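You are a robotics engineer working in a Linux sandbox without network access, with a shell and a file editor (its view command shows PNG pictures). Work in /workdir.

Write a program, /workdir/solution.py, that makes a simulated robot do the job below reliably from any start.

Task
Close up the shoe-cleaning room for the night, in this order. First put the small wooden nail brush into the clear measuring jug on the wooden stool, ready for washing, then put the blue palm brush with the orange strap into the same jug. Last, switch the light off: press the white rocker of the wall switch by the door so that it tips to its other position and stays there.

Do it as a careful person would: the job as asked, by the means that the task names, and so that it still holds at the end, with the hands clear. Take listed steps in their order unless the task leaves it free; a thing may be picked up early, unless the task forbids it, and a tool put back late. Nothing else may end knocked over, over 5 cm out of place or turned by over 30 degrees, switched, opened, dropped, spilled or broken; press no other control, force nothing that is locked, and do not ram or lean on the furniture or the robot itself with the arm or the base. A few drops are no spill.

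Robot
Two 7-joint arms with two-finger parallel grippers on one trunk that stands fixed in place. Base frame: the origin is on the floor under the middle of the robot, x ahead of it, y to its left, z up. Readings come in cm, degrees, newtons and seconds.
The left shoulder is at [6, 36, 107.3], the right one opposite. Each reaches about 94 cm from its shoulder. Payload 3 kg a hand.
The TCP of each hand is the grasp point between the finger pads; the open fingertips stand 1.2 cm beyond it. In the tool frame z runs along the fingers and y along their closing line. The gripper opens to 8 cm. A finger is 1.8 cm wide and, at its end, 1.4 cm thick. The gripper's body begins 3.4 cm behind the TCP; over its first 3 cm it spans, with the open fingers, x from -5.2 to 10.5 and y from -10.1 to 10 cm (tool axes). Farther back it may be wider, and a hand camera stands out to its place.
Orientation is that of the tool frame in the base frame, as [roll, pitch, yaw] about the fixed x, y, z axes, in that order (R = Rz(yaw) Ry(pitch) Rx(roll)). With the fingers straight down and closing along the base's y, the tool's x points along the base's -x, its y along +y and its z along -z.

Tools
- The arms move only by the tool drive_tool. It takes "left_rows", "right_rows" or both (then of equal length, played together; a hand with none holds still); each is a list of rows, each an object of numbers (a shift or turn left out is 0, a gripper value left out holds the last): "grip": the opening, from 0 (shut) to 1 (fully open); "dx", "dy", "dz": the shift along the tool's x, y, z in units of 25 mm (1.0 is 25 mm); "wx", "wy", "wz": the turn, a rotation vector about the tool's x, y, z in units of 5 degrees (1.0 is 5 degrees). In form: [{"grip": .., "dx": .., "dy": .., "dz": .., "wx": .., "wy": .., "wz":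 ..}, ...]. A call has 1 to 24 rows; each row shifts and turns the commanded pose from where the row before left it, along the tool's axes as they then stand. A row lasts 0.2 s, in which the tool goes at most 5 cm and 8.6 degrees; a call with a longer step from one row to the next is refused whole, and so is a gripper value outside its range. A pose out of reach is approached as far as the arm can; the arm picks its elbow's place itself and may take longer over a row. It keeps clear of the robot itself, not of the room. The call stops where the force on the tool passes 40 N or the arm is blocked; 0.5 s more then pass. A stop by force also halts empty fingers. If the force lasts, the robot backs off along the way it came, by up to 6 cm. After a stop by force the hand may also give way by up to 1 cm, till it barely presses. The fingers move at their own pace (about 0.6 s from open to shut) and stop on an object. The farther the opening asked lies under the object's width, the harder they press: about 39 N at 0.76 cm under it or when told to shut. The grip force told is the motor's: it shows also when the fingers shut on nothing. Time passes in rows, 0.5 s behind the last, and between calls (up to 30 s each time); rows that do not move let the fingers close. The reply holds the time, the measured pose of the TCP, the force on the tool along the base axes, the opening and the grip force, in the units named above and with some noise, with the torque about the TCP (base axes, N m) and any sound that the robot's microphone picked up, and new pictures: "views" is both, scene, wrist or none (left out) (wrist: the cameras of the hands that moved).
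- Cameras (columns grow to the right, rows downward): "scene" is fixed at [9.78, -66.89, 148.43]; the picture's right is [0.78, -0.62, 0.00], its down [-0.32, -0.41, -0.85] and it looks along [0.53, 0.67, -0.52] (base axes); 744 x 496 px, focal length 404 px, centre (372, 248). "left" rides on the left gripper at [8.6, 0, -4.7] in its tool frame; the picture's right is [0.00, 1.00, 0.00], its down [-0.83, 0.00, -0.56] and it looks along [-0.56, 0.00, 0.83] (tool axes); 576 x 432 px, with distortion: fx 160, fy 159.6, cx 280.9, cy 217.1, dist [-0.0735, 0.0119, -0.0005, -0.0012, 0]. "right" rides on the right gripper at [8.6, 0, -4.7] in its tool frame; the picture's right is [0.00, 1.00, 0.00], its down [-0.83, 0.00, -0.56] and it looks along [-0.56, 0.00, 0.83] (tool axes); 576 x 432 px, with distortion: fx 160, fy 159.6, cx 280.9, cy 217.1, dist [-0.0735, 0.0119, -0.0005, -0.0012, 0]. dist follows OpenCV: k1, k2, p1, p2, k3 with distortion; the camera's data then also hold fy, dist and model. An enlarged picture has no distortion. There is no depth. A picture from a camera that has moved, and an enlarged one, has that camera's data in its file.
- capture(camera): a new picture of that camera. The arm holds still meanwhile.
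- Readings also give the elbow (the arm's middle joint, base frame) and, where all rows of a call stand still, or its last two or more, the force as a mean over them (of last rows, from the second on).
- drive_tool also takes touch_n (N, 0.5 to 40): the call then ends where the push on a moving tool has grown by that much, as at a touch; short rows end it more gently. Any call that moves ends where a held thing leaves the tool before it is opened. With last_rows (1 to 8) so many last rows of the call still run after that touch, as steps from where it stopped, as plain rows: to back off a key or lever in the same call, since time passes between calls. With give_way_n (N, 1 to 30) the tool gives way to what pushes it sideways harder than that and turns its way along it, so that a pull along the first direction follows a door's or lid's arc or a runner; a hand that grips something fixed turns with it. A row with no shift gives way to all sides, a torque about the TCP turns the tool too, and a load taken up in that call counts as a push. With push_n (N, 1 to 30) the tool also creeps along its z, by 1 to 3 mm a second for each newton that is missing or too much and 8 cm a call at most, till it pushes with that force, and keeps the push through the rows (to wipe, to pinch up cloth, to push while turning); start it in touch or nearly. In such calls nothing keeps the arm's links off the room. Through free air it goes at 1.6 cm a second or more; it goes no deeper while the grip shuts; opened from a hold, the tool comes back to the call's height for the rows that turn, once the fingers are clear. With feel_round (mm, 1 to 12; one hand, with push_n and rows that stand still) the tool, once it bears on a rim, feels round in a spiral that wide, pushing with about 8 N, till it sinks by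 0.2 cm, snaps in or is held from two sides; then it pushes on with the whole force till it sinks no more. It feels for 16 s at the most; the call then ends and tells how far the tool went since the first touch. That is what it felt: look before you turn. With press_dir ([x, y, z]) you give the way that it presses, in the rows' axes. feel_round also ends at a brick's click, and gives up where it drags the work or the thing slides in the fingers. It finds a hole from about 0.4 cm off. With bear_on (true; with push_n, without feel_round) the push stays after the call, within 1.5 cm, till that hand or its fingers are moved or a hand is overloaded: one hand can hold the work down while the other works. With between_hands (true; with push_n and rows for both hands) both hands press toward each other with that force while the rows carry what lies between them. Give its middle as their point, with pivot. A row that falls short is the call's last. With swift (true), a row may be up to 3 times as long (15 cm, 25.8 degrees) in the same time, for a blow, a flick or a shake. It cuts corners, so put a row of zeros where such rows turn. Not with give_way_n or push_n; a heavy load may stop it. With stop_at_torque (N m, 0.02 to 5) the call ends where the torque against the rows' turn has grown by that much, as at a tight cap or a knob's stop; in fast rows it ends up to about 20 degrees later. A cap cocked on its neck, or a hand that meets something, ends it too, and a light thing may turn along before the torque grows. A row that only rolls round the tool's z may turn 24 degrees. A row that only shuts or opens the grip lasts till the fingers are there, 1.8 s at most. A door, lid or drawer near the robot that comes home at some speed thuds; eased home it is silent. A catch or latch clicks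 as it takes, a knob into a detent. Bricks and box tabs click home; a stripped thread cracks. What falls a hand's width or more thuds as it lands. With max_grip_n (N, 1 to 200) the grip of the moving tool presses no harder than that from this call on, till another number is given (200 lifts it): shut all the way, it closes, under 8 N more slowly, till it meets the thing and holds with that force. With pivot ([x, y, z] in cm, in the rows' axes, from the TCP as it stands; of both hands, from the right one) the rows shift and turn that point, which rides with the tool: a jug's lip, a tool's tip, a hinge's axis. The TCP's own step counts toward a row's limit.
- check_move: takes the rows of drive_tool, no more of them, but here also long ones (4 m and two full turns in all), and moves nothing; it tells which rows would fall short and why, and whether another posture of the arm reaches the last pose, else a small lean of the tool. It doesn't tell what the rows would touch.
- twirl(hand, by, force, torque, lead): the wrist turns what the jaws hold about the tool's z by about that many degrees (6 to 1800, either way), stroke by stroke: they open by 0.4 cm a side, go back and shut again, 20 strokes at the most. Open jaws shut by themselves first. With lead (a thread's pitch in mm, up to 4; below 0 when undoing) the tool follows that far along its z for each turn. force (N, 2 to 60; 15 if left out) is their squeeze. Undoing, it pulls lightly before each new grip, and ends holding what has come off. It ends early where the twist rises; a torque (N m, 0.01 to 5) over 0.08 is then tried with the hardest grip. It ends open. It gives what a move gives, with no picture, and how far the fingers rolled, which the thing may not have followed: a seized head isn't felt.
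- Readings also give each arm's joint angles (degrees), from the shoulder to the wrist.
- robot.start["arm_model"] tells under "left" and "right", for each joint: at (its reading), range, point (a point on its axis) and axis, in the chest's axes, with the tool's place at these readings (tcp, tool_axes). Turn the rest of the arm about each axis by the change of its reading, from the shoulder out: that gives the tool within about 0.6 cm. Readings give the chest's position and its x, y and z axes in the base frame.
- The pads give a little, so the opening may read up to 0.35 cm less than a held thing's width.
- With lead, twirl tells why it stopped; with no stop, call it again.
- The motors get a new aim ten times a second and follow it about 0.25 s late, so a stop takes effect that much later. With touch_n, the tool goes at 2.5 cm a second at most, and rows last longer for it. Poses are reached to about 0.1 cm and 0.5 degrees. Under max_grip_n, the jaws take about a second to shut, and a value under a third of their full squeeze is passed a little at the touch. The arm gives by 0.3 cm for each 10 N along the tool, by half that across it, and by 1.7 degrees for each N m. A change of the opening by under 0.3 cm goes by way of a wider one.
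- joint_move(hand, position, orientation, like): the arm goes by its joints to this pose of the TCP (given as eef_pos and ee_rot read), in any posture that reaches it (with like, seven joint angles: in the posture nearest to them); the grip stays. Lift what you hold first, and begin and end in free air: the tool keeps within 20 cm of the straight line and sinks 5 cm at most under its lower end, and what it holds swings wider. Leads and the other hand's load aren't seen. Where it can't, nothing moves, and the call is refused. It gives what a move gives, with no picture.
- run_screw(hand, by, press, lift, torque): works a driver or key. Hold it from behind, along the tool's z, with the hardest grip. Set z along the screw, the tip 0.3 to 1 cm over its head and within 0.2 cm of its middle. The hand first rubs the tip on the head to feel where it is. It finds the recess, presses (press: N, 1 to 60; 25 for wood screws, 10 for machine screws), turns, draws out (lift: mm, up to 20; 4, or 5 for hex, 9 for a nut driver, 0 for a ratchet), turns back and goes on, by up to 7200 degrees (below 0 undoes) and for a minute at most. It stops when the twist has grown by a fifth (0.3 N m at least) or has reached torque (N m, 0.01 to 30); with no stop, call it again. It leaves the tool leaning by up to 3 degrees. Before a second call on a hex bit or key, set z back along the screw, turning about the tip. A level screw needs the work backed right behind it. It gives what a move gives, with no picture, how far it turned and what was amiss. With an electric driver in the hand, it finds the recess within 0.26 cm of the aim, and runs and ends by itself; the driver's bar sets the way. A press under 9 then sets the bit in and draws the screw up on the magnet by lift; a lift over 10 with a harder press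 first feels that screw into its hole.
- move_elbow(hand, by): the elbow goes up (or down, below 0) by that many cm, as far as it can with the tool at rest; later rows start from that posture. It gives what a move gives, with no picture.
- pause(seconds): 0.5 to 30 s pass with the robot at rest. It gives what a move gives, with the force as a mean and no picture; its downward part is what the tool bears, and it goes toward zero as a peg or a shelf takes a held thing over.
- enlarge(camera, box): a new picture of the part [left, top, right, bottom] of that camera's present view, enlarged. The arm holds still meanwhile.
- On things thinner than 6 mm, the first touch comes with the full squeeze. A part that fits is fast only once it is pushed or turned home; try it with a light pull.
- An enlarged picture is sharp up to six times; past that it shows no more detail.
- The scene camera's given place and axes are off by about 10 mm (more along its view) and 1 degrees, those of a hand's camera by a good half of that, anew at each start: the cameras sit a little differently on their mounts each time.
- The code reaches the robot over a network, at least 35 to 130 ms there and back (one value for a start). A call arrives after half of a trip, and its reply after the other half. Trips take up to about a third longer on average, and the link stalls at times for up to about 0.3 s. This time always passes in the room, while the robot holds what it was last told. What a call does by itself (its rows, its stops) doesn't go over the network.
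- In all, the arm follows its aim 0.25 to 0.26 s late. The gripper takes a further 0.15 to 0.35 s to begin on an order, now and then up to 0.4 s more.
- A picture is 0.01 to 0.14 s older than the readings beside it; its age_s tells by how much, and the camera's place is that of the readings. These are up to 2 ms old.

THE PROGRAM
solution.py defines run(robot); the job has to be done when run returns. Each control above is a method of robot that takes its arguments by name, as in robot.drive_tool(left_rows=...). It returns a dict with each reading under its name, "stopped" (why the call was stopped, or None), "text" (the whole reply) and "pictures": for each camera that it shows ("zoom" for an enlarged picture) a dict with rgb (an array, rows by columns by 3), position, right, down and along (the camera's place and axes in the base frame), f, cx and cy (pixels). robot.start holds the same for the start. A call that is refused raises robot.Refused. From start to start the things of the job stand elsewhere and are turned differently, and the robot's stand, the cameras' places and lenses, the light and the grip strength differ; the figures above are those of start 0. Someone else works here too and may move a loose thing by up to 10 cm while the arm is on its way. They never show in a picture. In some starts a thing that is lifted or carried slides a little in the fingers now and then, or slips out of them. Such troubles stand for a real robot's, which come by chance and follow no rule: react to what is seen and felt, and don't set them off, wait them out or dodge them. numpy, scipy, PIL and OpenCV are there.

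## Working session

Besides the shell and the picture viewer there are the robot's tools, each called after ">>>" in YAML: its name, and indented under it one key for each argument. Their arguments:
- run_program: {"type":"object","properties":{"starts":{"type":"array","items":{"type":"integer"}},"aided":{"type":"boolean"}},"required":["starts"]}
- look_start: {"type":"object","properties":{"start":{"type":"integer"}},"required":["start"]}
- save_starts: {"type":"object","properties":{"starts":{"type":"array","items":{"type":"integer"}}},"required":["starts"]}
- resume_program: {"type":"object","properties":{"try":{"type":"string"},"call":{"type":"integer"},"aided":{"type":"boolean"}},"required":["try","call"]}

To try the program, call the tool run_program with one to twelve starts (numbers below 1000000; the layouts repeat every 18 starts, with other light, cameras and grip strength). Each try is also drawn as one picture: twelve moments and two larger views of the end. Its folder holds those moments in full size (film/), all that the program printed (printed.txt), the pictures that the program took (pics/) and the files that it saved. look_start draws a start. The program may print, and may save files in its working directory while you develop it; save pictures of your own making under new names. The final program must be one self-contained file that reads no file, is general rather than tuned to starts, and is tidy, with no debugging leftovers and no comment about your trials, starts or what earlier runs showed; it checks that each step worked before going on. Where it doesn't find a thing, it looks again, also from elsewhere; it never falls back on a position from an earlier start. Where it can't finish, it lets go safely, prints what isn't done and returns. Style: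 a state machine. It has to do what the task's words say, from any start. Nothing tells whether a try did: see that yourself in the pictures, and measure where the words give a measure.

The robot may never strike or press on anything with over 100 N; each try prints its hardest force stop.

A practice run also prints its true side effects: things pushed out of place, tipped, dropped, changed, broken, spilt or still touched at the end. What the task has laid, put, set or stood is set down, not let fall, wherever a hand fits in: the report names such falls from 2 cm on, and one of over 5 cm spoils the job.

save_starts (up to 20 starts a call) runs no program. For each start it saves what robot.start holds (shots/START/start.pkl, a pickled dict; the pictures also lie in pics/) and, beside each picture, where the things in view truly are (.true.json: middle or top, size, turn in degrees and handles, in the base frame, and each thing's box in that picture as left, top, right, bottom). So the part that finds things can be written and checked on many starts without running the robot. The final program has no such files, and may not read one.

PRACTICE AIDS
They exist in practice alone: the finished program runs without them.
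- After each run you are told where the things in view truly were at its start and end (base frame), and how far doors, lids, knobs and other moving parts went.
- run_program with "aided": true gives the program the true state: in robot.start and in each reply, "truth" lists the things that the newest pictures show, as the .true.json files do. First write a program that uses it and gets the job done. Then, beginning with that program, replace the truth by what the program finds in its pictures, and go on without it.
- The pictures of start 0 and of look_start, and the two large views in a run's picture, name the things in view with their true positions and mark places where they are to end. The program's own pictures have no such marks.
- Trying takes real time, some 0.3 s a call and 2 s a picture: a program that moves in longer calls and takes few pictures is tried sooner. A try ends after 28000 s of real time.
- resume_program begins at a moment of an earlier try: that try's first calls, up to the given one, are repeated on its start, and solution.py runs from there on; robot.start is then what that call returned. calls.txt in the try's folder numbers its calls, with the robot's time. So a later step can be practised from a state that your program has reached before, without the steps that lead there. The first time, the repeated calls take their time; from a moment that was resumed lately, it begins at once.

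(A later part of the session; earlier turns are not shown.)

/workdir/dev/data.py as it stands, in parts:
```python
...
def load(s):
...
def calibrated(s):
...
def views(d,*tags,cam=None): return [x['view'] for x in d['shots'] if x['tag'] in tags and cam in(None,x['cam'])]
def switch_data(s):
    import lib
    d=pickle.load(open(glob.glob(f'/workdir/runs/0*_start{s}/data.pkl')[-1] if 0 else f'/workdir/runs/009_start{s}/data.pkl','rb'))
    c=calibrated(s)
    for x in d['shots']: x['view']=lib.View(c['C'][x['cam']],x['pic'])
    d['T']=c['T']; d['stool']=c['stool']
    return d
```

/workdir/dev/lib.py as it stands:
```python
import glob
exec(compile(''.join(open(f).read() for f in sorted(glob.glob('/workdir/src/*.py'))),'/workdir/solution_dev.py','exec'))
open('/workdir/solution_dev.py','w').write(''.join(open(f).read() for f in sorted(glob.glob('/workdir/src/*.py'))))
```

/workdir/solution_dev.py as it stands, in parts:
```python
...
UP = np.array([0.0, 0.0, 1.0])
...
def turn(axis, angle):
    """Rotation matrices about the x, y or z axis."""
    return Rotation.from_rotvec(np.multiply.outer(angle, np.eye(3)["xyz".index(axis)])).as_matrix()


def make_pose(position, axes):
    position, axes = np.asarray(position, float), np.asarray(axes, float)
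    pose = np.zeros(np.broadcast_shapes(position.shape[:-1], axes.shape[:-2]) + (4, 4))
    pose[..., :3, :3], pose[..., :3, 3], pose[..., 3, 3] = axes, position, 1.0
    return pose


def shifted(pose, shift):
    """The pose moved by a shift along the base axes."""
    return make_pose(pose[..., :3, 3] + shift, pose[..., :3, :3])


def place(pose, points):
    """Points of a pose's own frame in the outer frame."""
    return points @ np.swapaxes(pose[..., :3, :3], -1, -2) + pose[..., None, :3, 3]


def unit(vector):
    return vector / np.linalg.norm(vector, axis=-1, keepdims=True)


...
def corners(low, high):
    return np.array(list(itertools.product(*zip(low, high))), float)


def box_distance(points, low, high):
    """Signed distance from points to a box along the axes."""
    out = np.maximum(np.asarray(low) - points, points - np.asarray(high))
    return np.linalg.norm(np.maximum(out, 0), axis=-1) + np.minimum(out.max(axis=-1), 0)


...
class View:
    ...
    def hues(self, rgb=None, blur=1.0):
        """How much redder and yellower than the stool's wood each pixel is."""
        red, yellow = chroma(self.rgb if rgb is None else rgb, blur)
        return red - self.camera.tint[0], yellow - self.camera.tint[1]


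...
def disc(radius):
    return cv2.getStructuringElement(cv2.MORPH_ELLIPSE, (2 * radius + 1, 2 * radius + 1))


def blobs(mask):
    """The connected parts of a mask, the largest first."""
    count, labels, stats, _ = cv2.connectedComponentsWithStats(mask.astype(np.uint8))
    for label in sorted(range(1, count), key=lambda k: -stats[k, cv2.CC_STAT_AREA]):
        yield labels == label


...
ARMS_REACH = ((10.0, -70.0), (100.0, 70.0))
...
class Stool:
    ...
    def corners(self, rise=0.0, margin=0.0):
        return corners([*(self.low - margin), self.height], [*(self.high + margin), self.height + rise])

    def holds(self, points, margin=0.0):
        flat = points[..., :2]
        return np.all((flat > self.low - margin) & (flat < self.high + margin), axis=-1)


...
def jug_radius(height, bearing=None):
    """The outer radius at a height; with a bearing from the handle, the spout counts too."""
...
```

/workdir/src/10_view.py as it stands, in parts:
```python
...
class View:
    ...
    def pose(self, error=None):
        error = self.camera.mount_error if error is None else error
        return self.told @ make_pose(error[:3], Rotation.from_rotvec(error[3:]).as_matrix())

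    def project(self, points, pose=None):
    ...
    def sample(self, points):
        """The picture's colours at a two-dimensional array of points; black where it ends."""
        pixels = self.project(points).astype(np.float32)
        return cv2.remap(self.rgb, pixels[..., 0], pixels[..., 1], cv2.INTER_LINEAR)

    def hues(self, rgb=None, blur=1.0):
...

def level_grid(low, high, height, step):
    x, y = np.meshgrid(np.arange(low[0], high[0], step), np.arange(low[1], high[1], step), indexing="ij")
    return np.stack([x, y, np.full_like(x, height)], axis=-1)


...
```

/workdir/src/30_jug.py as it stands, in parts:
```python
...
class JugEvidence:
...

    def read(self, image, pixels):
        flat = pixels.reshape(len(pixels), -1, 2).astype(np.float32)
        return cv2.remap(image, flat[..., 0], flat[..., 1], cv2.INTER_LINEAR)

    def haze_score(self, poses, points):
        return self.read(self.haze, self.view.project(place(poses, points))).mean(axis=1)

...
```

View /workdir/pics/m.png

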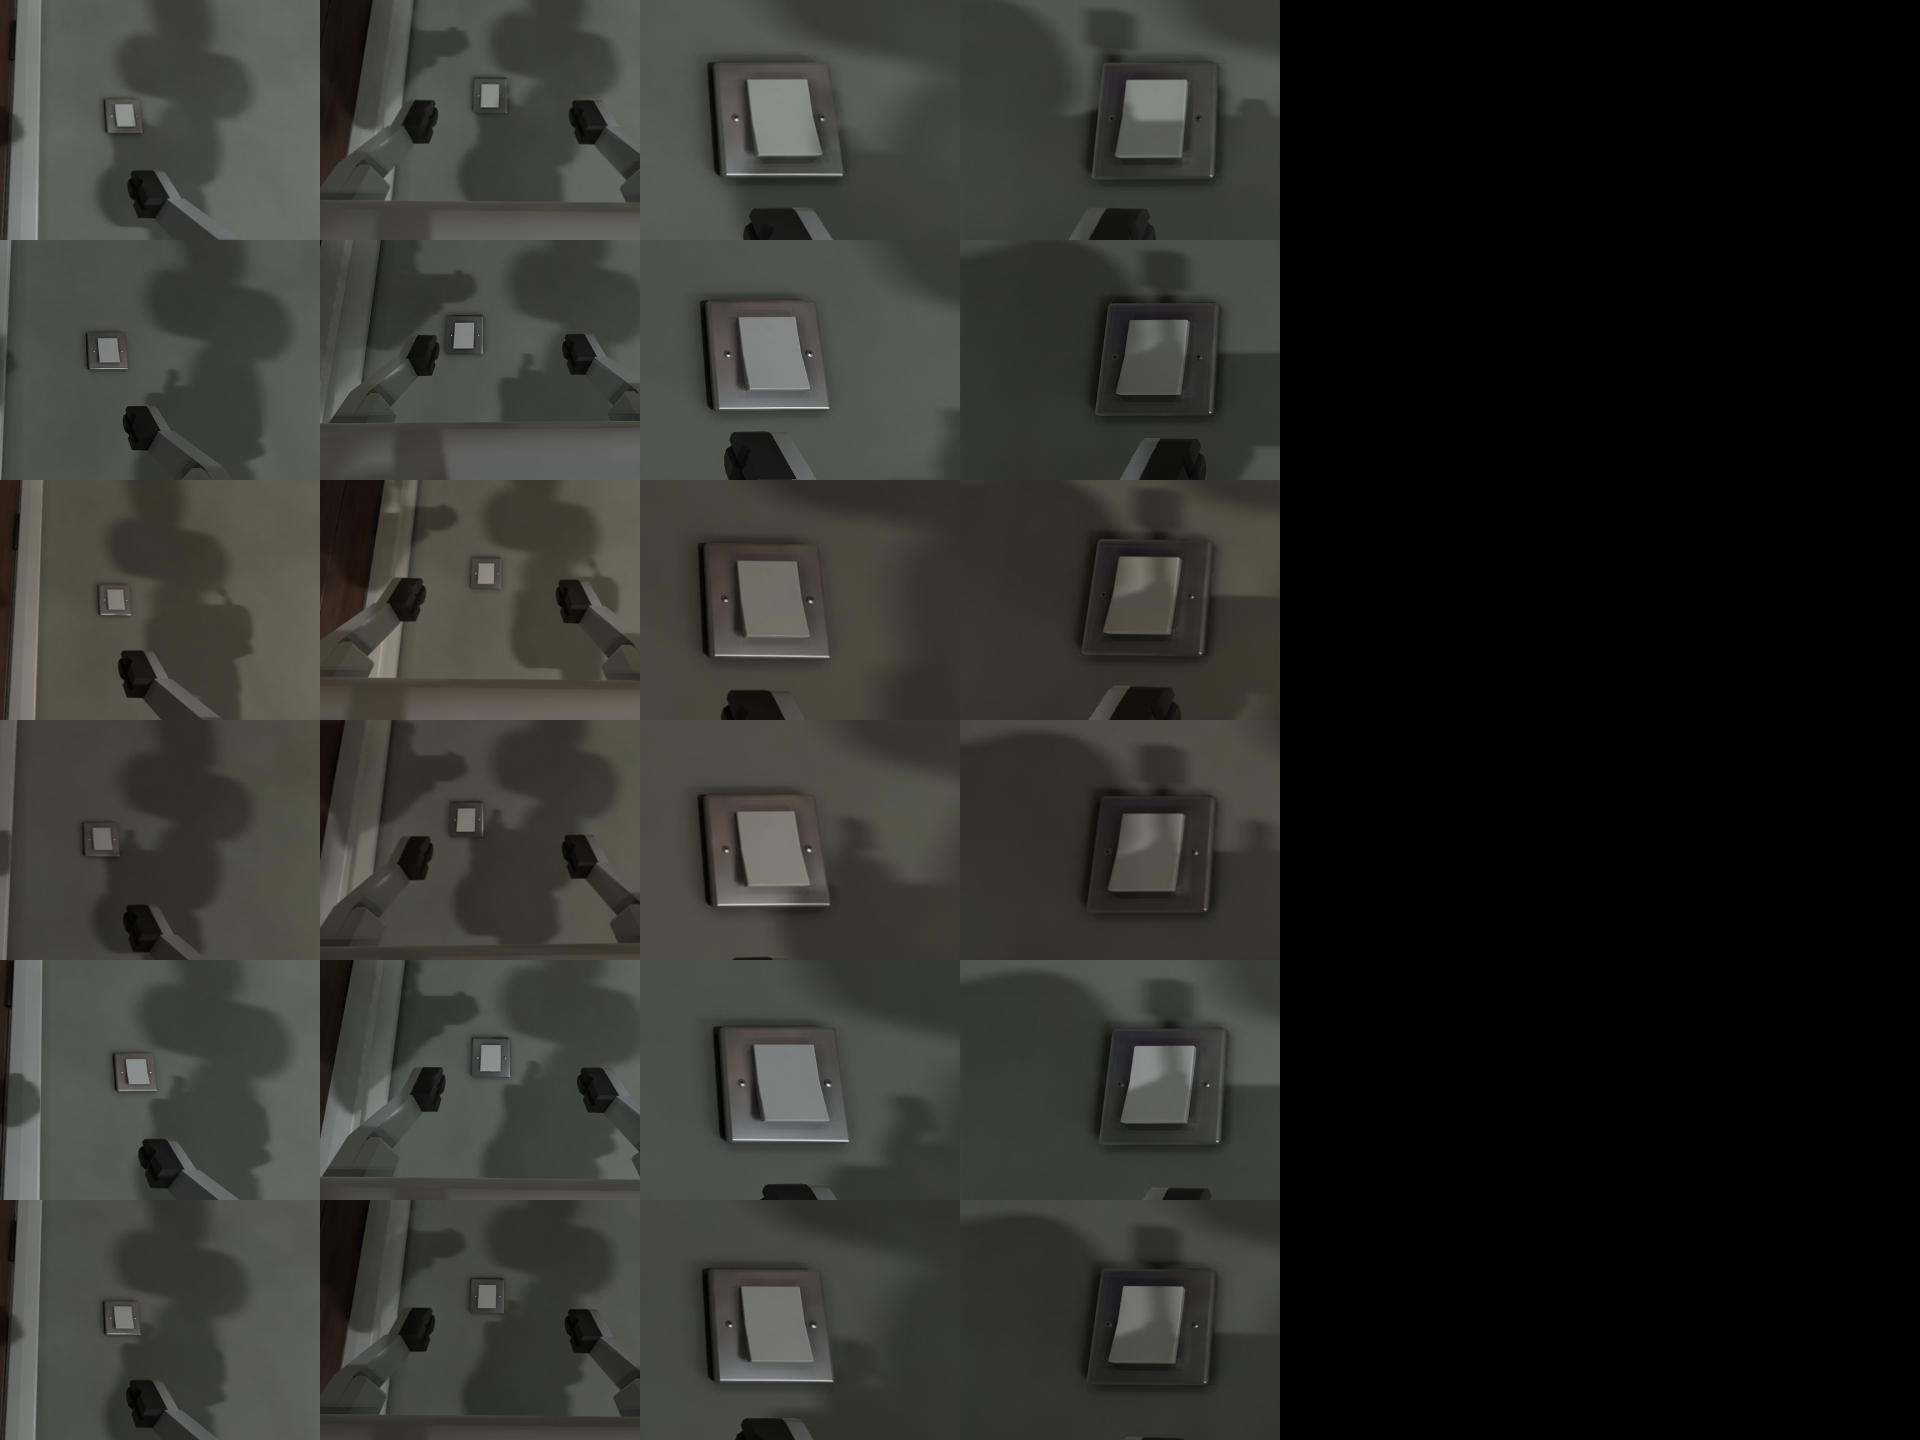

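```bash
cd /workdir && cat > src/50_switch.py <<'EOF'
# ---------------------------------------------------------------- the switch
# Its place is the middle of the rocker's crease. The wall faces the robot.

ROCKER_HALF_WIDTH, ROCKER_HALF_HEIGHT, ROCKER_RISE = 2.2, 2.8, 0.7
WALL_PATCH = ((-60.0, 90.0), (40.0, 150.0))  # the stretch of y and z in which a switch can be reached


def brightness(rgb):
    return np.log(rgb.astype(np.float32).mean(axis=-1) + 4.0)


def find_switch(views, nearest):
    """The place at which all views show an even, light rectangle in a darker frame, and how clearly."""
    step = 0.25
    grid = np.roll(level_grid(*WALL_PATCH, 0.0, step), 1, axis=-1)
    wide, tall = round(ROCKER_HALF_WIDTH / step), round(ROCKER_HALF_HEIGHT / step)
    best = (None, -np.inf)
    for depth in np.arange(nearest, ARMS_REACH[1][0], 0.75):
        grid[..., 0] = depth
        score = 0.0
        for view in views:
            light = brightness(view.sample(grid))
            steps = []
            for axis, half, strip in ((0, wide, (2 * tall - 3, 2)), (1, tall, (2, 2 * wide - 3))):
                smooth = cv2.blur(light, strip)
                steps += [np.roll(smooth, side * (half - 2), axis) - np.roll(smooth, side * (half + 3), axis)
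                          for side in (-1, 1)]
            steps = np.tanh(np.array(steps) / 0.5)
            score = score + (steps.min(axis=0) + steps.mean(axis=0)) / (2 * len(views))
        if score.max() > best[1]:
            best = (grid[np.unravel_index(score.argmax(), score.shape)].copy(), score.max())
    return best


def fit_rocker(views, guess):
    """From views at a slant: the switch's place, the half that stands out (1 is the upper), and the fit."""
    lights = [cv2.GaussianBlur(brightness(view.rgb), (0, 0), 1.0) for view in views]
    heights = np.linspace(-0.9, 0.9, 16) * ROCKER_HALF_HEIGHT
    widths = np.linspace(-0.8, 0.8, 4) * ROCKER_HALF_WIDTH

    def scores(places, proud, blur):
        total = 0.0
        for view, light in zip(views, lights):
            far = np.sign(guess[1] - view.pose()[1, 3])
            edge = np.array([(far * ROCKER_HALF_WIDTH, z, far, 0) for z in heights]
                            + [(y, end * ROCKER_HALF_HEIGHT, 0, end) for y in widths for end in (-1, 1)])
            rise = ROCKER_RISE * np.maximum(proud * edge[:, 1], 0) / ROCKER_HALF_HEIGHT
            inner, outer = (read(light, view.project(
                places[:, None] + np.column_stack([-rise, edge[:, :2] + side * blur * edge[:, 2:]])))
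                for side in (-1, 1))
            total = total + np.tanh((inner - outer) / 0.5).mean(axis=1) / len(views)
        return total

    fits = []
    for proud in (1, -1):
        best = guess
        for blur, span in ((0.4, 2.0), (0.15, 0.5), (0.06, 0.2)):
            places = best + list(itertools.product(np.linspace(-span, span, 15), repeat=3))
            score = scores(places, proud, blur)
            best = places[score.argmax()]
        fits.append((best, proud, score.max()))
    if DEBUG: print([f[2] for f in fits])
    return max(fits, key=lambda fit: fit[2])


EOF
python - <<'EOF'
import re
p='/workdir/src/10_view.py'; s=open(p).read()
s=s.replace('''def level_grid(''','''def read(image, pixels):
    """The values of an image at a two-dimensional array of pixels; zero where it ends."""
    pixels = pixels.astype(np.float32)
    return cv2.remap(image, pixels[..., 0], pixels[..., 1], cv2.INTER_LINEAR)


def level_grid(''')
s=s.replace('''        """The picture's colours at a two-dimensional array of points; black where it ends."""
        pixels = self.project(points).astype(np.float32)
        return cv2.remap(self.rgb, pixels[..., 0], pixels[..., 1], cv2.INTER_LINEAR)
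''','''        return read(self.rgb, self.project(points))
''')
open(p,'w').write(s)
p='/workdir/src/30_jug.py'; s=open(p).read()
s=s.replace('''    def read(self, image, pixels):
        flat = pixels.reshape(len(pixels), -1, 2).astype(np.float32)
        return cv2.remap(image, flat[..., 0], flat[..., 1], cv2.INTER_LINEAR)

''','').replace('self.read(','read(')
open(p,'w').write(s)
EOF
sed -i '1a DEBUG=True' dev/lib.py
cat > dev/t_sw.py <<'EOF'
import sys,time; sys.path.insert(0,'dev')
from lib import *; from data import *
np.set_printoptions(precision=2,suppress=True,linewidth=220)
for s in range(18,27):
    d=switch_data(s); c=np.array(d['T']['light switch rocker']['pivot']); t=time.time()
    p,sc=find_switch(views(d,'wall1','wall2'),d['stool'].high[0]-2); t=time.time()-t
    q,pr,f=fit_rocker(views(d,'side0','side1'),p)
    print(s,p-c,round(sc,2),round(t,1),q-c,pr,f,[v.rgb.mean().round(1) for v in views(d,'side0','after0','after1')])
    import lib
    v=views(d,'wall1','wall2')
    for x in v:
        u=x.project(c).astype(int); x.rgb=x.rgb.copy(); x.rgb[max(0,u[1]-45):u[1]+45,max(0,u[0]-45):u[0]+45]=np.median(x.rgb,axis=(0,1))
    print('   without',find_switch(v,d['stool'].high[0]-2))
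EOF
python dev/t_sw.py
```

```text
[np.float32(0.85910106), np.float32(0.3485313)]
18 [0.3 0.5 0.2] 0.86 0.5 [-0.01  0.04  0.03] 1 0.85910106 [np.float64(74.8), np.float64(0.3), np.float64(0.3)]
   without (array([ 75.75, -37.5 , 140.25]), np.float32(0.26751488))
[np.float32(0.820071), np.float32(0.31249675)]
19 [ 0.05  0.   -0.3 ] 0.85 0.5 [ 0.16 -0.04 -0.19] 1 0.820071 [np.float64(79.6), np.float64(0.3), np.float64(0.3)]
   without (array([ 74.25,  10.75, 140.75]), np.float32(0.25689214))
[np.float32(0.8028985), np.float32(0.32465953)]
20 [-0.2   0.25 -0.05] 0.79 0.5 [-0.09 -0.01  0.02] 1 0.8028985 [np.float64(62.4), np.float64(0.3), np.float64(0.3)]
   without (array([ 90.75, -47.25,  92.25]), np.float32(0.31871402))
[np.float32(0.7762656), np.float32(0.3189587)]
21 [-0.7   0.   -0.05] 0.84 0.4 [-0.16  0.04  0.04] 1 0.7762656 [np.float64(70.1), np.float64(0.3), np.float64(0.3)]
   without (array([ 86.  , -45.25,  93.25]), np.float32(0.30456156))
[np.float32(0.80330837), np.float32(0.33322334)]
22 [-0.2   0.25  0.45] 0.82 0.7 [-0.27 -0.04  0.09] 1 0.80330837 [np.float64(74.9), np.float64(0.3), np.float64(0.3)]
   without (array([ 69.75, -36.  , 137.75]), np.float32(0.40143764))
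[np.float32(0.78190815), np.float32(0.33028334)]
23 [-0.7   0.   -0.05] 0.85 0.8 [-0.16  0.04 -0.05] 1 0.78190815 [np.float64(67.0), np.float64(0.3), np.float64(0.3)]
   without (array([ 65.25,   9.  , 105.75]), np.float32(0.40411666))
[np.float32(0.81301475), np.float32(0.3261983)]
24 [-0.7   0.   -0.05] 0.79 0.6 [ 0.13  0.07 -0.04] 1 0.81301475 [np.float64(72.7), np.float64(0.3), np.float64(0.3)]
   without (array([ 69. ,   7.5, 122. ]), np.float32(0.41313475))
[np.float32(0.78959364), np.float32(0.29637098)]
25 [-0.2   0.   -0.05] 0.79 0.4 [-0.09 -0.07  0.14] 1 0.78959364 [np.float64(74.8), np.float64(0.3), np.float64(0.3)]
   without (array([ 79.75, -17.75, 143.  ]), np.float32(0.24386281))
[np.float32(0.787009), np.float32(0.3193234)]
26 [-0.45  0.   -0.3 ] 0.8 0.6 [ 0.05  0.   -0.09] 1 0.787009 [np.float64(63.3), np.float64(0.3), np.float64(0.3)]
   without (array([ 73.5 , -37.25, 128.  ]), np.float32(0.35076693))
```

```bash
cd /workdir && sed -i '/if DEBUG: print/d' src/50_switch.py && python - <<'EOF'
import pickle
d=pickle.load(open('runs/009_start18/data.pkl','rb'))['start']
for h in ('left','right'):
    m=d['arm_model'][h]
    for k,v in m.items():
        if isinstance(v,list) and isinstance(v[0],dict):
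            for j in v: print(h,k,j)
        else: print(h,k,v)
print([k for k in d])
EOF
grep -h "allow" runs/*/printed.txt | head; grep -h "allow" runs/*/calls.txt | head -3; head -c 1500 runs/009_start18/calls.txt
```

```text
left at [25.15, -4.0, 5.14, 87.42, 0.36, 96.56, 30.32]
left range [[-164.0, 164.0], [-99.0, 99.0], [-164.0, 164.0], [6.0, 174.0], [-164.0, 164.0], [-33.0, 179.0], [-209.0, 119.0]]
left point [[6.0, 36.0, 0.0], [6.0, 36.0, 0.0], [4.01, 36.94, 31.52], [11.11, 32.78, 32.1], [43.2, 13.95, 44.68], [43.2, 13.95, 44.68], [50.8, 9.51, 33.98]]
left axis [[0.0, 0.0, -1.0], [0.425, 0.9052, 0.0], [0.0631, -0.0296, -0.9976], [0.5042, 0.8636, 0.0062], [-0.8576, 0.5015, -0.1142], [0.5048, 0.8632, 0.0], [0.0, 0.0, 1.0]]
left slides [False, False, False, False, False, False, False]
left tcp [50.8, 9.51, 23.98]
left tool_axes [[-1.0, 0.0001, 0.0], [0.0001, 1.0, 0.0], [0.0, 0.0, -1.0]]
right at [-0.69, -21.09, 4.36, 98.23, 1.61, 102.81, 3.75]
right range [[-164.0, 164.0], [-99.0, 99.0], [-164.0, 164.0], [6.0, 174.0], [-164.0, 164.0], [-33.0, 179.0], [-209.0, 119.0]]
right point [[6.0, -36.0, 0.0], [6.0, -36.0, 0.0], [-5.37, -35.86, 29.48], [2.31, -35.33, 32.44], [37.83, -32.77, 49.0], [37.83, -32.77, 49.0], [46.62, -32.2, 38.3]]
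right axis [[0.0, 0.0, 1.0], [0.012, 0.9999, 0.0], [-0.3599, 0.0043, 0.933], [-0.059, 0.9979, -0.0274], [0.973, 0.0636, 0.2217], [-0.0652, 0.9979, 0.0], [0.0, 0.0, -1.0]]
right slides [False, False, False, False, False, False, False]
right tcp [46.62, -32.2, 28.3]
right tool_axes [[-1.0, 0.0001, 0.0], [0.0001, 1.0, 0.0], [0.0, 0.0, -1.0]]
['stopped', 'text', 't', 'left_eef_pos', 'left_ee_rot', 'left_wrist_force', 'left_wrist_torque', 'left_width', 'left_grip_force', 'left_joint angles', 'left_elbow', 'right_eef_pos', 'right_ee_rot', 'right_wrist_force', 'right_wrist_torque', 'right_width', 'right_grip_force', 'right_joint angles', 'right_elbow', 'chest position', 'chest axes', 'truth', 'pictures', 'arm_model']
right joints allow a turn about the tool's z of: [250.0, -180.0]
right joints allow a turn about the tool's z of: [230.0, -160.0]
right joints allow a turn about the tool's z of: [60.0, -360.0]
right joints allow a turn about the tool's z of: [90.0, -250.0]
left joints allow a turn about the tool's z of: [250.0, -190.0]
left joints allow a turn about the tool's z of: [260.0, -110.0]
right joints allow a turn about the tool's z of: [220.0, -170.0]
right joints allow a turn about the tool's z of: [210.0, -160.0]
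1 2.0 s drive_tool
2 2.1 s enlarge
3 3.9 s drive_tool
4 4.0 s enlarge
5 6.8 s drive_tool
6 6.9 s enlarge
7 9.7 s drive_tool
8 9.8 s enlarge
9 11.2 s drive_tool
10 15.7 s drive_tool
11 17.4 s drive_tool
12 19.0 s drive_tool
13 19.1 s enlarge
14 21.8 s drive_tool
15 21.9 s enlarge
```

```bash
cd /workdir && cat > src/40_brush.py <<'EOF'
# ---------------------------------------------------------------- the brushes
# A brush's frame lies in the middle of its coloured back: x along it, z away from the bristles.

OUTLINE_SIDES = 36


class Brush:
    """The make of a brush: a rounded back of one colour, with bristles under it."""

    def __init__(self, name, half, roundness, below, above, mask):
        self.name = name
        self.half = np.array(half)
        self.roundness = roundness
        self.mask = mask
        self.rests = ((0.0, below), (np.pi, above), (np.pi / 2, half[1]))  # roll, and height of the back
        bearing = np.linspace(0, 2 * np.pi, 24, endpoint=False)
        circle = np.column_stack([np.cos(bearing), np.sin(bearing)])
        plan = self.half[:2] * np.sign(circle) * np.abs(circle) ** (2 - 2 / roundness[0])
        self.body = np.vstack([np.insert(size * plan, 2, z, axis=1)
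                               for size, z in ((0.9, above), (1.0, 0.0), (0.92, -below))])

    def support(self, directions):
        """How far the back reaches in these directions of its own frame."""
        plan, side = self.roundness
        x, y, z = np.moveaxis(np.abs(directions) * self.half + 1e-9, -1, 0)
        return ((x ** plan + y ** plan) ** (side / plan) + z ** side) ** (1 / side)

    def footprint(self, pose):
        """The level frame along the brush at this pose, and the far corner of the box round it."""
        frame = make_pose(pose[:3, 3], turn("z", np.arctan2(pose[1, 0], pose[0, 0])))
        points = place(np.linalg.inv(frame) @ pose, self.body)
        return frame, np.append(np.abs(points[:, :2]).max(axis=0), points[:, 2].max())

    def distance(self, points, pose):
        """Signed distance from points to the box round the brush and all under it."""
        frame, corner = self.footprint(pose)
        return box_distance(place(np.linalg.inv(frame), points), (*-corner[:2], -100.0), corner)


def opened(mask, radius):
    return cv2.morphologyEx(mask.astype(np.uint8), cv2.MORPH_OPEN, disc(radius))


def pale_wood(view):
    """Yellower than the stool without being redder, as shade on the stool is, and not dim beside its like."""
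    red, yellow = view.hues()
    vivid = cv2.dilate(((red > 0.3) | (red < -0.4)).astype(np.uint8), disc(3)) > 0
    wood = opened((yellow - 1.5 * np.maximum(red, 0) > 0.11) & (red > -0.13) & ~vivid, 2)
    strength = wood * yellow * cv2.GaussianBlur(view.rgb[..., 1].astype(np.float32), (0, 0), 0.8)
    strongest = cv2.dilate(cv2.GaussianBlur(strength, (0, 0), 2), np.ones((41, 41), np.uint8))
    return opened(strength > 0.45 * strongest + 1e-3, 2)


def blue_plastic(view):
    red, yellow = view.hues()
    return opened((yellow < -0.38) & (red < -0.3), 1)


NAIL_BRUSH = Brush("nail brush", (4.75, 1.92, 1.08), (1.32, 1.25), 2.5, 0.9, pale_wood)
PALM_BRUSH = Brush("palm brush", (4.03, 2.45, 0.78), (1.41, 1.43), 1.78, 1.1, blue_plastic)


def outline_planes(brush, view, mask, centre):
    """Planes through the camera that touch the brush's outline near a point.

    Each row holds a normal, an offset and how far off the plane may be.
    """
    pose = view.pose()
    depth = (centre - pose[:3, 3]) @ pose[:3, 2]
    if depth < 3.0:
        return np.zeros((0, 5))
    pixel, scale = view.project(centre), view.focal[0] / depth
    reach = view.project(centre + (brush.half[0] + 2.0) * unit(corners((-1, -1, -1), (1, 1, 1))))
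    radius = np.linalg.norm(reach - pixel, axis=1).max()
    found = []
    for blob in blobs(mask):
        points = cv2.findNonZero(blob.astype(np.uint8))[:, 0]
        if len(points) < 0.4 * scale ** 2:
            break
        if np.linalg.norm(points - pixel, axis=1).min() < 2.5 * scale:
            found.append(points[np.linalg.norm(points - pixel, axis=1) < radius])
    if not found:
        return np.zeros((0, 5))
    hull = cv2.convexHull(np.vstack(found))[:, 0].astype(float)
    bearing = np.linspace(0, 2 * np.pi, OUTLINE_SIDES, endpoint=False)
    outward = np.column_stack([np.cos(bearing), np.sin(bearing)])
    touch = hull[(hull @ outward.T).argmax(axis=0)]
    normals = np.column_stack([outward * view.focal, -np.sum(outward * (touch - view.centre), axis=1) - 0.3])
    normals = unit(normals[view.inside(touch, 3)]) @ pose[:3, :3].T
    return np.column_stack([normals, normals @ pose[:3, 3], np.full(len(normals), 0.08 + 0.0015 * depth)])


def overhang(brush, pose, planes):
    """How far a brush at this pose sticks out through each plane, against what is allowed."""
    reach = planes[:, :3] @ pose[:3, 3] + brush.support(planes[:, :3] @ pose[:3, :3])
    return (reach - planes[:, 3]) / planes[:, 4]


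def fit_brush(brush, views, masks, guesses, axes, freedom):
    """The pose near one of the guesses that fits the outlines best, and the share of one outline that it fits.

    Freedom tells how far the brush may be shifted along and turned about each of the axes.
    """
    def moved(guess, change):
        return make_pose(guess[:3, 3] + axes @ change[:3],
                         Rotation.from_rotvec(axes @ change[3:]).as_matrix() @ guess[:3, :3])

    def solve(guess, change):
        fit = least_squares(lambda change: np.append(overhang(brush, moved(guess, change), planes), change / freedom),
                            change, loss="cauchy", x_scale=[1, 1, 1, 0.3, 0.3, 0.3], ftol=1e-4, max_nfev=30)
        return fit.cost, guess, fit.x

    best = guesses[0]
    fits = [(0.0, guess, np.zeros(6)) for guess in guesses]
    for _ in range(2):
        outlines = [outline_planes(brush, view, mask, best[:3, 3]) for view, mask in zip(views, masks)]
        planes = np.vstack(outlines)
        if len(planes) < OUTLINE_SIDES / 2:
            return best, 0.0
        fits = sorted((solve(guess, change) for _, guess, change in fits), key=lambda fit: fit[0])[:4]
        best = moved(*fits[0][1:])
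    return best, max(np.sum(np.abs(overhang(brush, best, planes)) < 2) for planes in outlines) / OUTLINE_SIDES


def find_brush(brush, views, stool):
    """The pose of the brush as it lies on the stool, or None."""
    masks = [brush.mask(view) for view in views]
    grid = level_grid(stool.low, stool.high, stool.height + 2.0, 0.5)
    votes = sum(cv2.blur(read(mask.astype(np.float32), view.project(grid)), (11, 11))
                for view, mask in zip(views, masks))
    for _ in range(3):
        if votes.max() < 0.2:
            break
        spot = grid[np.unravel_index(votes.argmax(), votes.shape)]
        guesses = [make_pose((*spot[:2], stool.height + height), turn("z", yaw) @ turn("x", roll))
                   for roll, height in brush.rests for yaw in np.radians([0, 60, 120])]
        pose, share = fit_brush(brush, views, masks, guesses, np.eye(3), np.array([4, 4, 0.1, 0.02, 0.02, 3]))
        if DEBUG: LOG.append(('find', brush.name, round(votes.max(), 2), round(share, 2)))
        if share > 0.7 and stool.holds(pose[:3, 3], 1.0):
            return pose
        votes[np.linalg.norm(grid - spot, axis=-1) < 6.0] = 0.0
    return None


def find_held_brush(brush, views, tool, held):
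    """The pose in the tool's frame of a brush that may have slid between the fingers, or None."""
    guesses = [tool @ make_pose(held[:3, 3], turn("y", swing) @ held[:3, :3]) for swing in (0.0, -0.7, 0.7)]
    pose, share = fit_brush(brush, views, [brush.mask(view) for view in views], guesses, tool[:3, :3],
                            np.array([1.5, 0.15, 0.7, 0.1, 0.4, 0.1]))
    pose = np.linalg.inv(tool) @ pose
    if DEBUG: LOG.append(('held', brush.name, round(share, 2), pose[:3, 3].round(2)))
    return pose if share > 0.55 and np.linalg.norm(pose[:3, 3]) < brush.half[0] + 1.0 else None


def shows_in_jug(brush, views, jug):
    """The most cubic centimetres of the jug's inside at which two views both show the brush's colour."""
    inside = np.concatenate([level_grid((-5, -5), (5.1, 5.1), height, 0.5) for height in np.arange(1, 13, 0.5)])
    hollow = np.hypot(inside[..., 0], inside[..., 1]) < jug_radius(inside[..., 2]) - 0.7
    votes = [read(brush.mask(view), view.project(place(jug, inside))) * hollow for view in views]
    if DEBUG: LOG.append(('injug', brush.name, [int(v.sum() / 8) for v in votes], int((sum(votes) >= 2).sum() / 8)))
    return np.sum(sum(votes) >= 2) / 8


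EOF
sed -i 's/^DEBUG=True/DEBUG=True; LOG=[]/' dev/lib.py
cat > dev/t_brush.py <<'EOF'
import sys,time; sys.path.insert(0,'dev')
from lib import *; from data import *
np.set_printoptions(precision=2,suppress=True,linewidth=220)
E={}
for s in range(18,36):
    d=calibrated(s)
    for b,n,h in ((NAIL_BRUSH,'nail brush','right'),(PALM_BRUSH,'blue palm brush','left')):
        t=d['T'][n]; line=f'{s} {b.name[:4]}'
        for tag,vs in (('all0',views(d,'stool0')),('scene',views(d,'stool0',cam='scene')),('one',views(d,'stool0',cam='left')),('close',views(d,'brush',cam=h)),('mix',views(d,'brush',cam=h)+views(d,'stool0',cam='scene'))):
            LOG.clear(); t0=time.time(); P=find_brush(b,vs,d['stool']); t0=time.time()-t0
            if P is None: line+=f' | {tag} NONE {LOG}'; continue
            e=P[:3,3]-[*t['centre'][:2],50+b.rests[0][1]]; a=(np.degrees(np.arctan2(P[1,0],P[0,0]))-t['yaw']+90)%180-90
            E.setdefault((b.name,tag),[]).append([*e,a,P[2,2],LOG[-1][-1],t0])
            if np.abs(e).max()>.4 or abs(a)>4 or P[2,2]<.95: line+=f' | {tag} {e} {a:.1f} {P[2,2]:.2f} {LOG[-1][2:]}'
        if '|' in line: print(line)
for k,v in E.items(): v=np.array(v); print(k,len(v),'mean',v.mean(0),'max',np.abs(v).max(0),'min',v[:,4:6].min(0))
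EOF
python dev/t_brush.py
```

```text
20 palm | scene [-0.08  0.5  -0.65] -0.0 -1.00 (np.float32(0.58), np.float64(1.0))
21 palm | scene [ 0.92 -1.15 -0.59] -43.5 -0.85 (np.float32(0.61), np.float64(1.0)) | one [ 0.02 -0.09 -0.58] 0.0 -1.00 (np.float32(0.54), np.float64(1.0))
22 palm | close [-0.1   0.09  0.42] 0.1 1.00 (np.float32(0.59), np.float64(1.0))
23 palm | scene [-0.18  0.48 -0.62] -0.1 -1.00 (np.float32(0.6), np.float64(1.0))
24 palm | scene [0.47 1.91 0.01] 32.7 0.81 (np.float32(0.63), np.float64(1.0))
25 palm | all0 [-0.65  1.86 -0.59] 59.8 -0.11 (np.float32(2.29), np.float64(0.83)) | one NONE [('find', 'palm brush', np.float32(0.74), np.float64(0.44)), ('find', 'palm brush', np.float32(0.43), np.float64(0.5))] | mix [-0.77  1.74  0.01] 6.0 0.66 (np.float32(1.67), np.float64(0.72))
26 nail | scene [ 0.3   1.   -1.62] 0.6 -1.00 (np.float32(0.76), np.float64(1.0))
26 palm | all0 [-1.01  2.1  -0.03] -52.0 0.31 (np.float32(1.95), np.float64(1.0)) | scene NONE [('find', 'palm brush', np.float32(0.58), np.float64(0.64)), ('find', 'palm brush', np.float32(0.58), np.float64(0.67))] | one NONE [('find', 'palm brush', np.float32(0.73), np.float64(0.42)), ('find', 'palm brush', np.float32(0.46), np.float64(0.42))] | mix [-0.95  1.88 -0.72] -10.0 -0.17 (np.float32(1.37), np.float64(0.94))
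27 nail | scene [-0.2   0.63 -1.45] -0.2 -1.00 (np.float32(0.73), np.float64(1.0))
27 palm | close [-0.07  0.08  0.47] -0.3 1.00 (np.float32(0.61), np.float64(1.0))
29 palm | scene [0.73 1.79 0.04] 28.2 0.77 (np.float32(0.58), np.float64(1.0))
30 palm | all0 [-1.89  2.15 -0.95] -28.8 -0.58 (np.float32(1.8), np.float64(1.0)) | scene [-0.01  0.4  -0.72] 0.4 -1.00 (np.float32(0.56), np.float64(1.0)) | one NONE [('find', 'palm brush', np.float32(0.63), np.float64(0.42)), ('find', 'palm brush', np.float32(0.46), np.float64(0.42))] | close [0.08 0.1  0.43] 0.0 1.00 (np.float32(0.7), np.float64(1.0))
31 palm | one [ 0.18  0.12 -0.77] -0.6 -1.00 (np.float32(0.5), np.float64(1.0))
32 palm | scene [-0.14 -1.18 -0.71] -8.4 -0.88 (np.float32(0.61), np.float64(1.0))
33 palm | scene [0.64 1.71 0.12] -2.7 0.88 (np.float32(0.65), np.float64(1.0))
34 palm | close [-0.13  0.05  0.48] -0.4 1.00 (np.float32(0.61), np.float64(1.0))
35 palm | scene [-0.08  0.53 -0.61] 3.6 -1.00 (np.float32(0.53), np.float64(0.89)) | close [-0.09 -0.05  0.4 ] 0.4 1.00 (np.float32(0.62), np.float64(1.0))
('nail brush', 'all0') 18 mean [-0.01  0.01  0.07  0.19  1.    1.    0.1 ] max [0.14 0.11 0.21 1.06 1.   1.   0.14] min [1. 1.]
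('nail brush', 'scene') 18 mean [-0.01  0.11 -0.16  0.11  0.78  1.    0.06] max [0.3  1.   1.62 1.43 1.   1.   0.09] min [-1.  1.]
('nail brush', 'one') 18 mean [-0.02 -0.02  0.03  0.17  1.    1.    0.07] max [0.15 0.12 0.17 1.3  1.   1.   0.11] min [1. 1.]
('nail brush', 'close') 18 mean [-0.04  0.01  0.08  0.05  1.    1.    0.08] max [0.13 0.07 0.28 0.69 1.   1.   0.1 ] min [1. 1.]
('nail brush', 'mix') 18 mean [-0.03  0.01  0.06  0.06  1.    1.    0.1 ] max [0.12 0.07 0.21 0.68 1.   1.   0.13] min [1. 1.]
('palm brush', 'all0') 18 mean [-0.22  0.35 -0.06 -1.08  0.81  0.99  0.08] max [ 1.89  2.15  0.95 59.8   1.    1.    0.11] min [-0.58  0.83]
('palm brush', 'scene') 17 mean [ 0.13  0.31 -0.22  0.59  0.28  0.99  0.06] max [ 0.92  1.91  0.72 43.51  1.    1.    0.13] min [-1.    0.89]
('palm brush', 'one') 15 mean [-0.   -0.01 -0.06  0.2   0.73  1.    0.05] max [0.18 0.12 0.77 1.29 1.   1.   0.08] min [-1.  1.]
('palm brush', 'close') 18 mean [-0.08  0.05  0.34  0.    1.    1.    0.07] max [0.23 0.2  0.48 0.46 1.   1.   0.09] min [1. 1.]
('palm brush', 'mix') 18 mean [-0.14  0.23  0.08 -0.17  0.92  0.98  0.08] max [0.95 1.88 0.72 9.97 1.   1.   0.21] min [-0.17  0.72]
```

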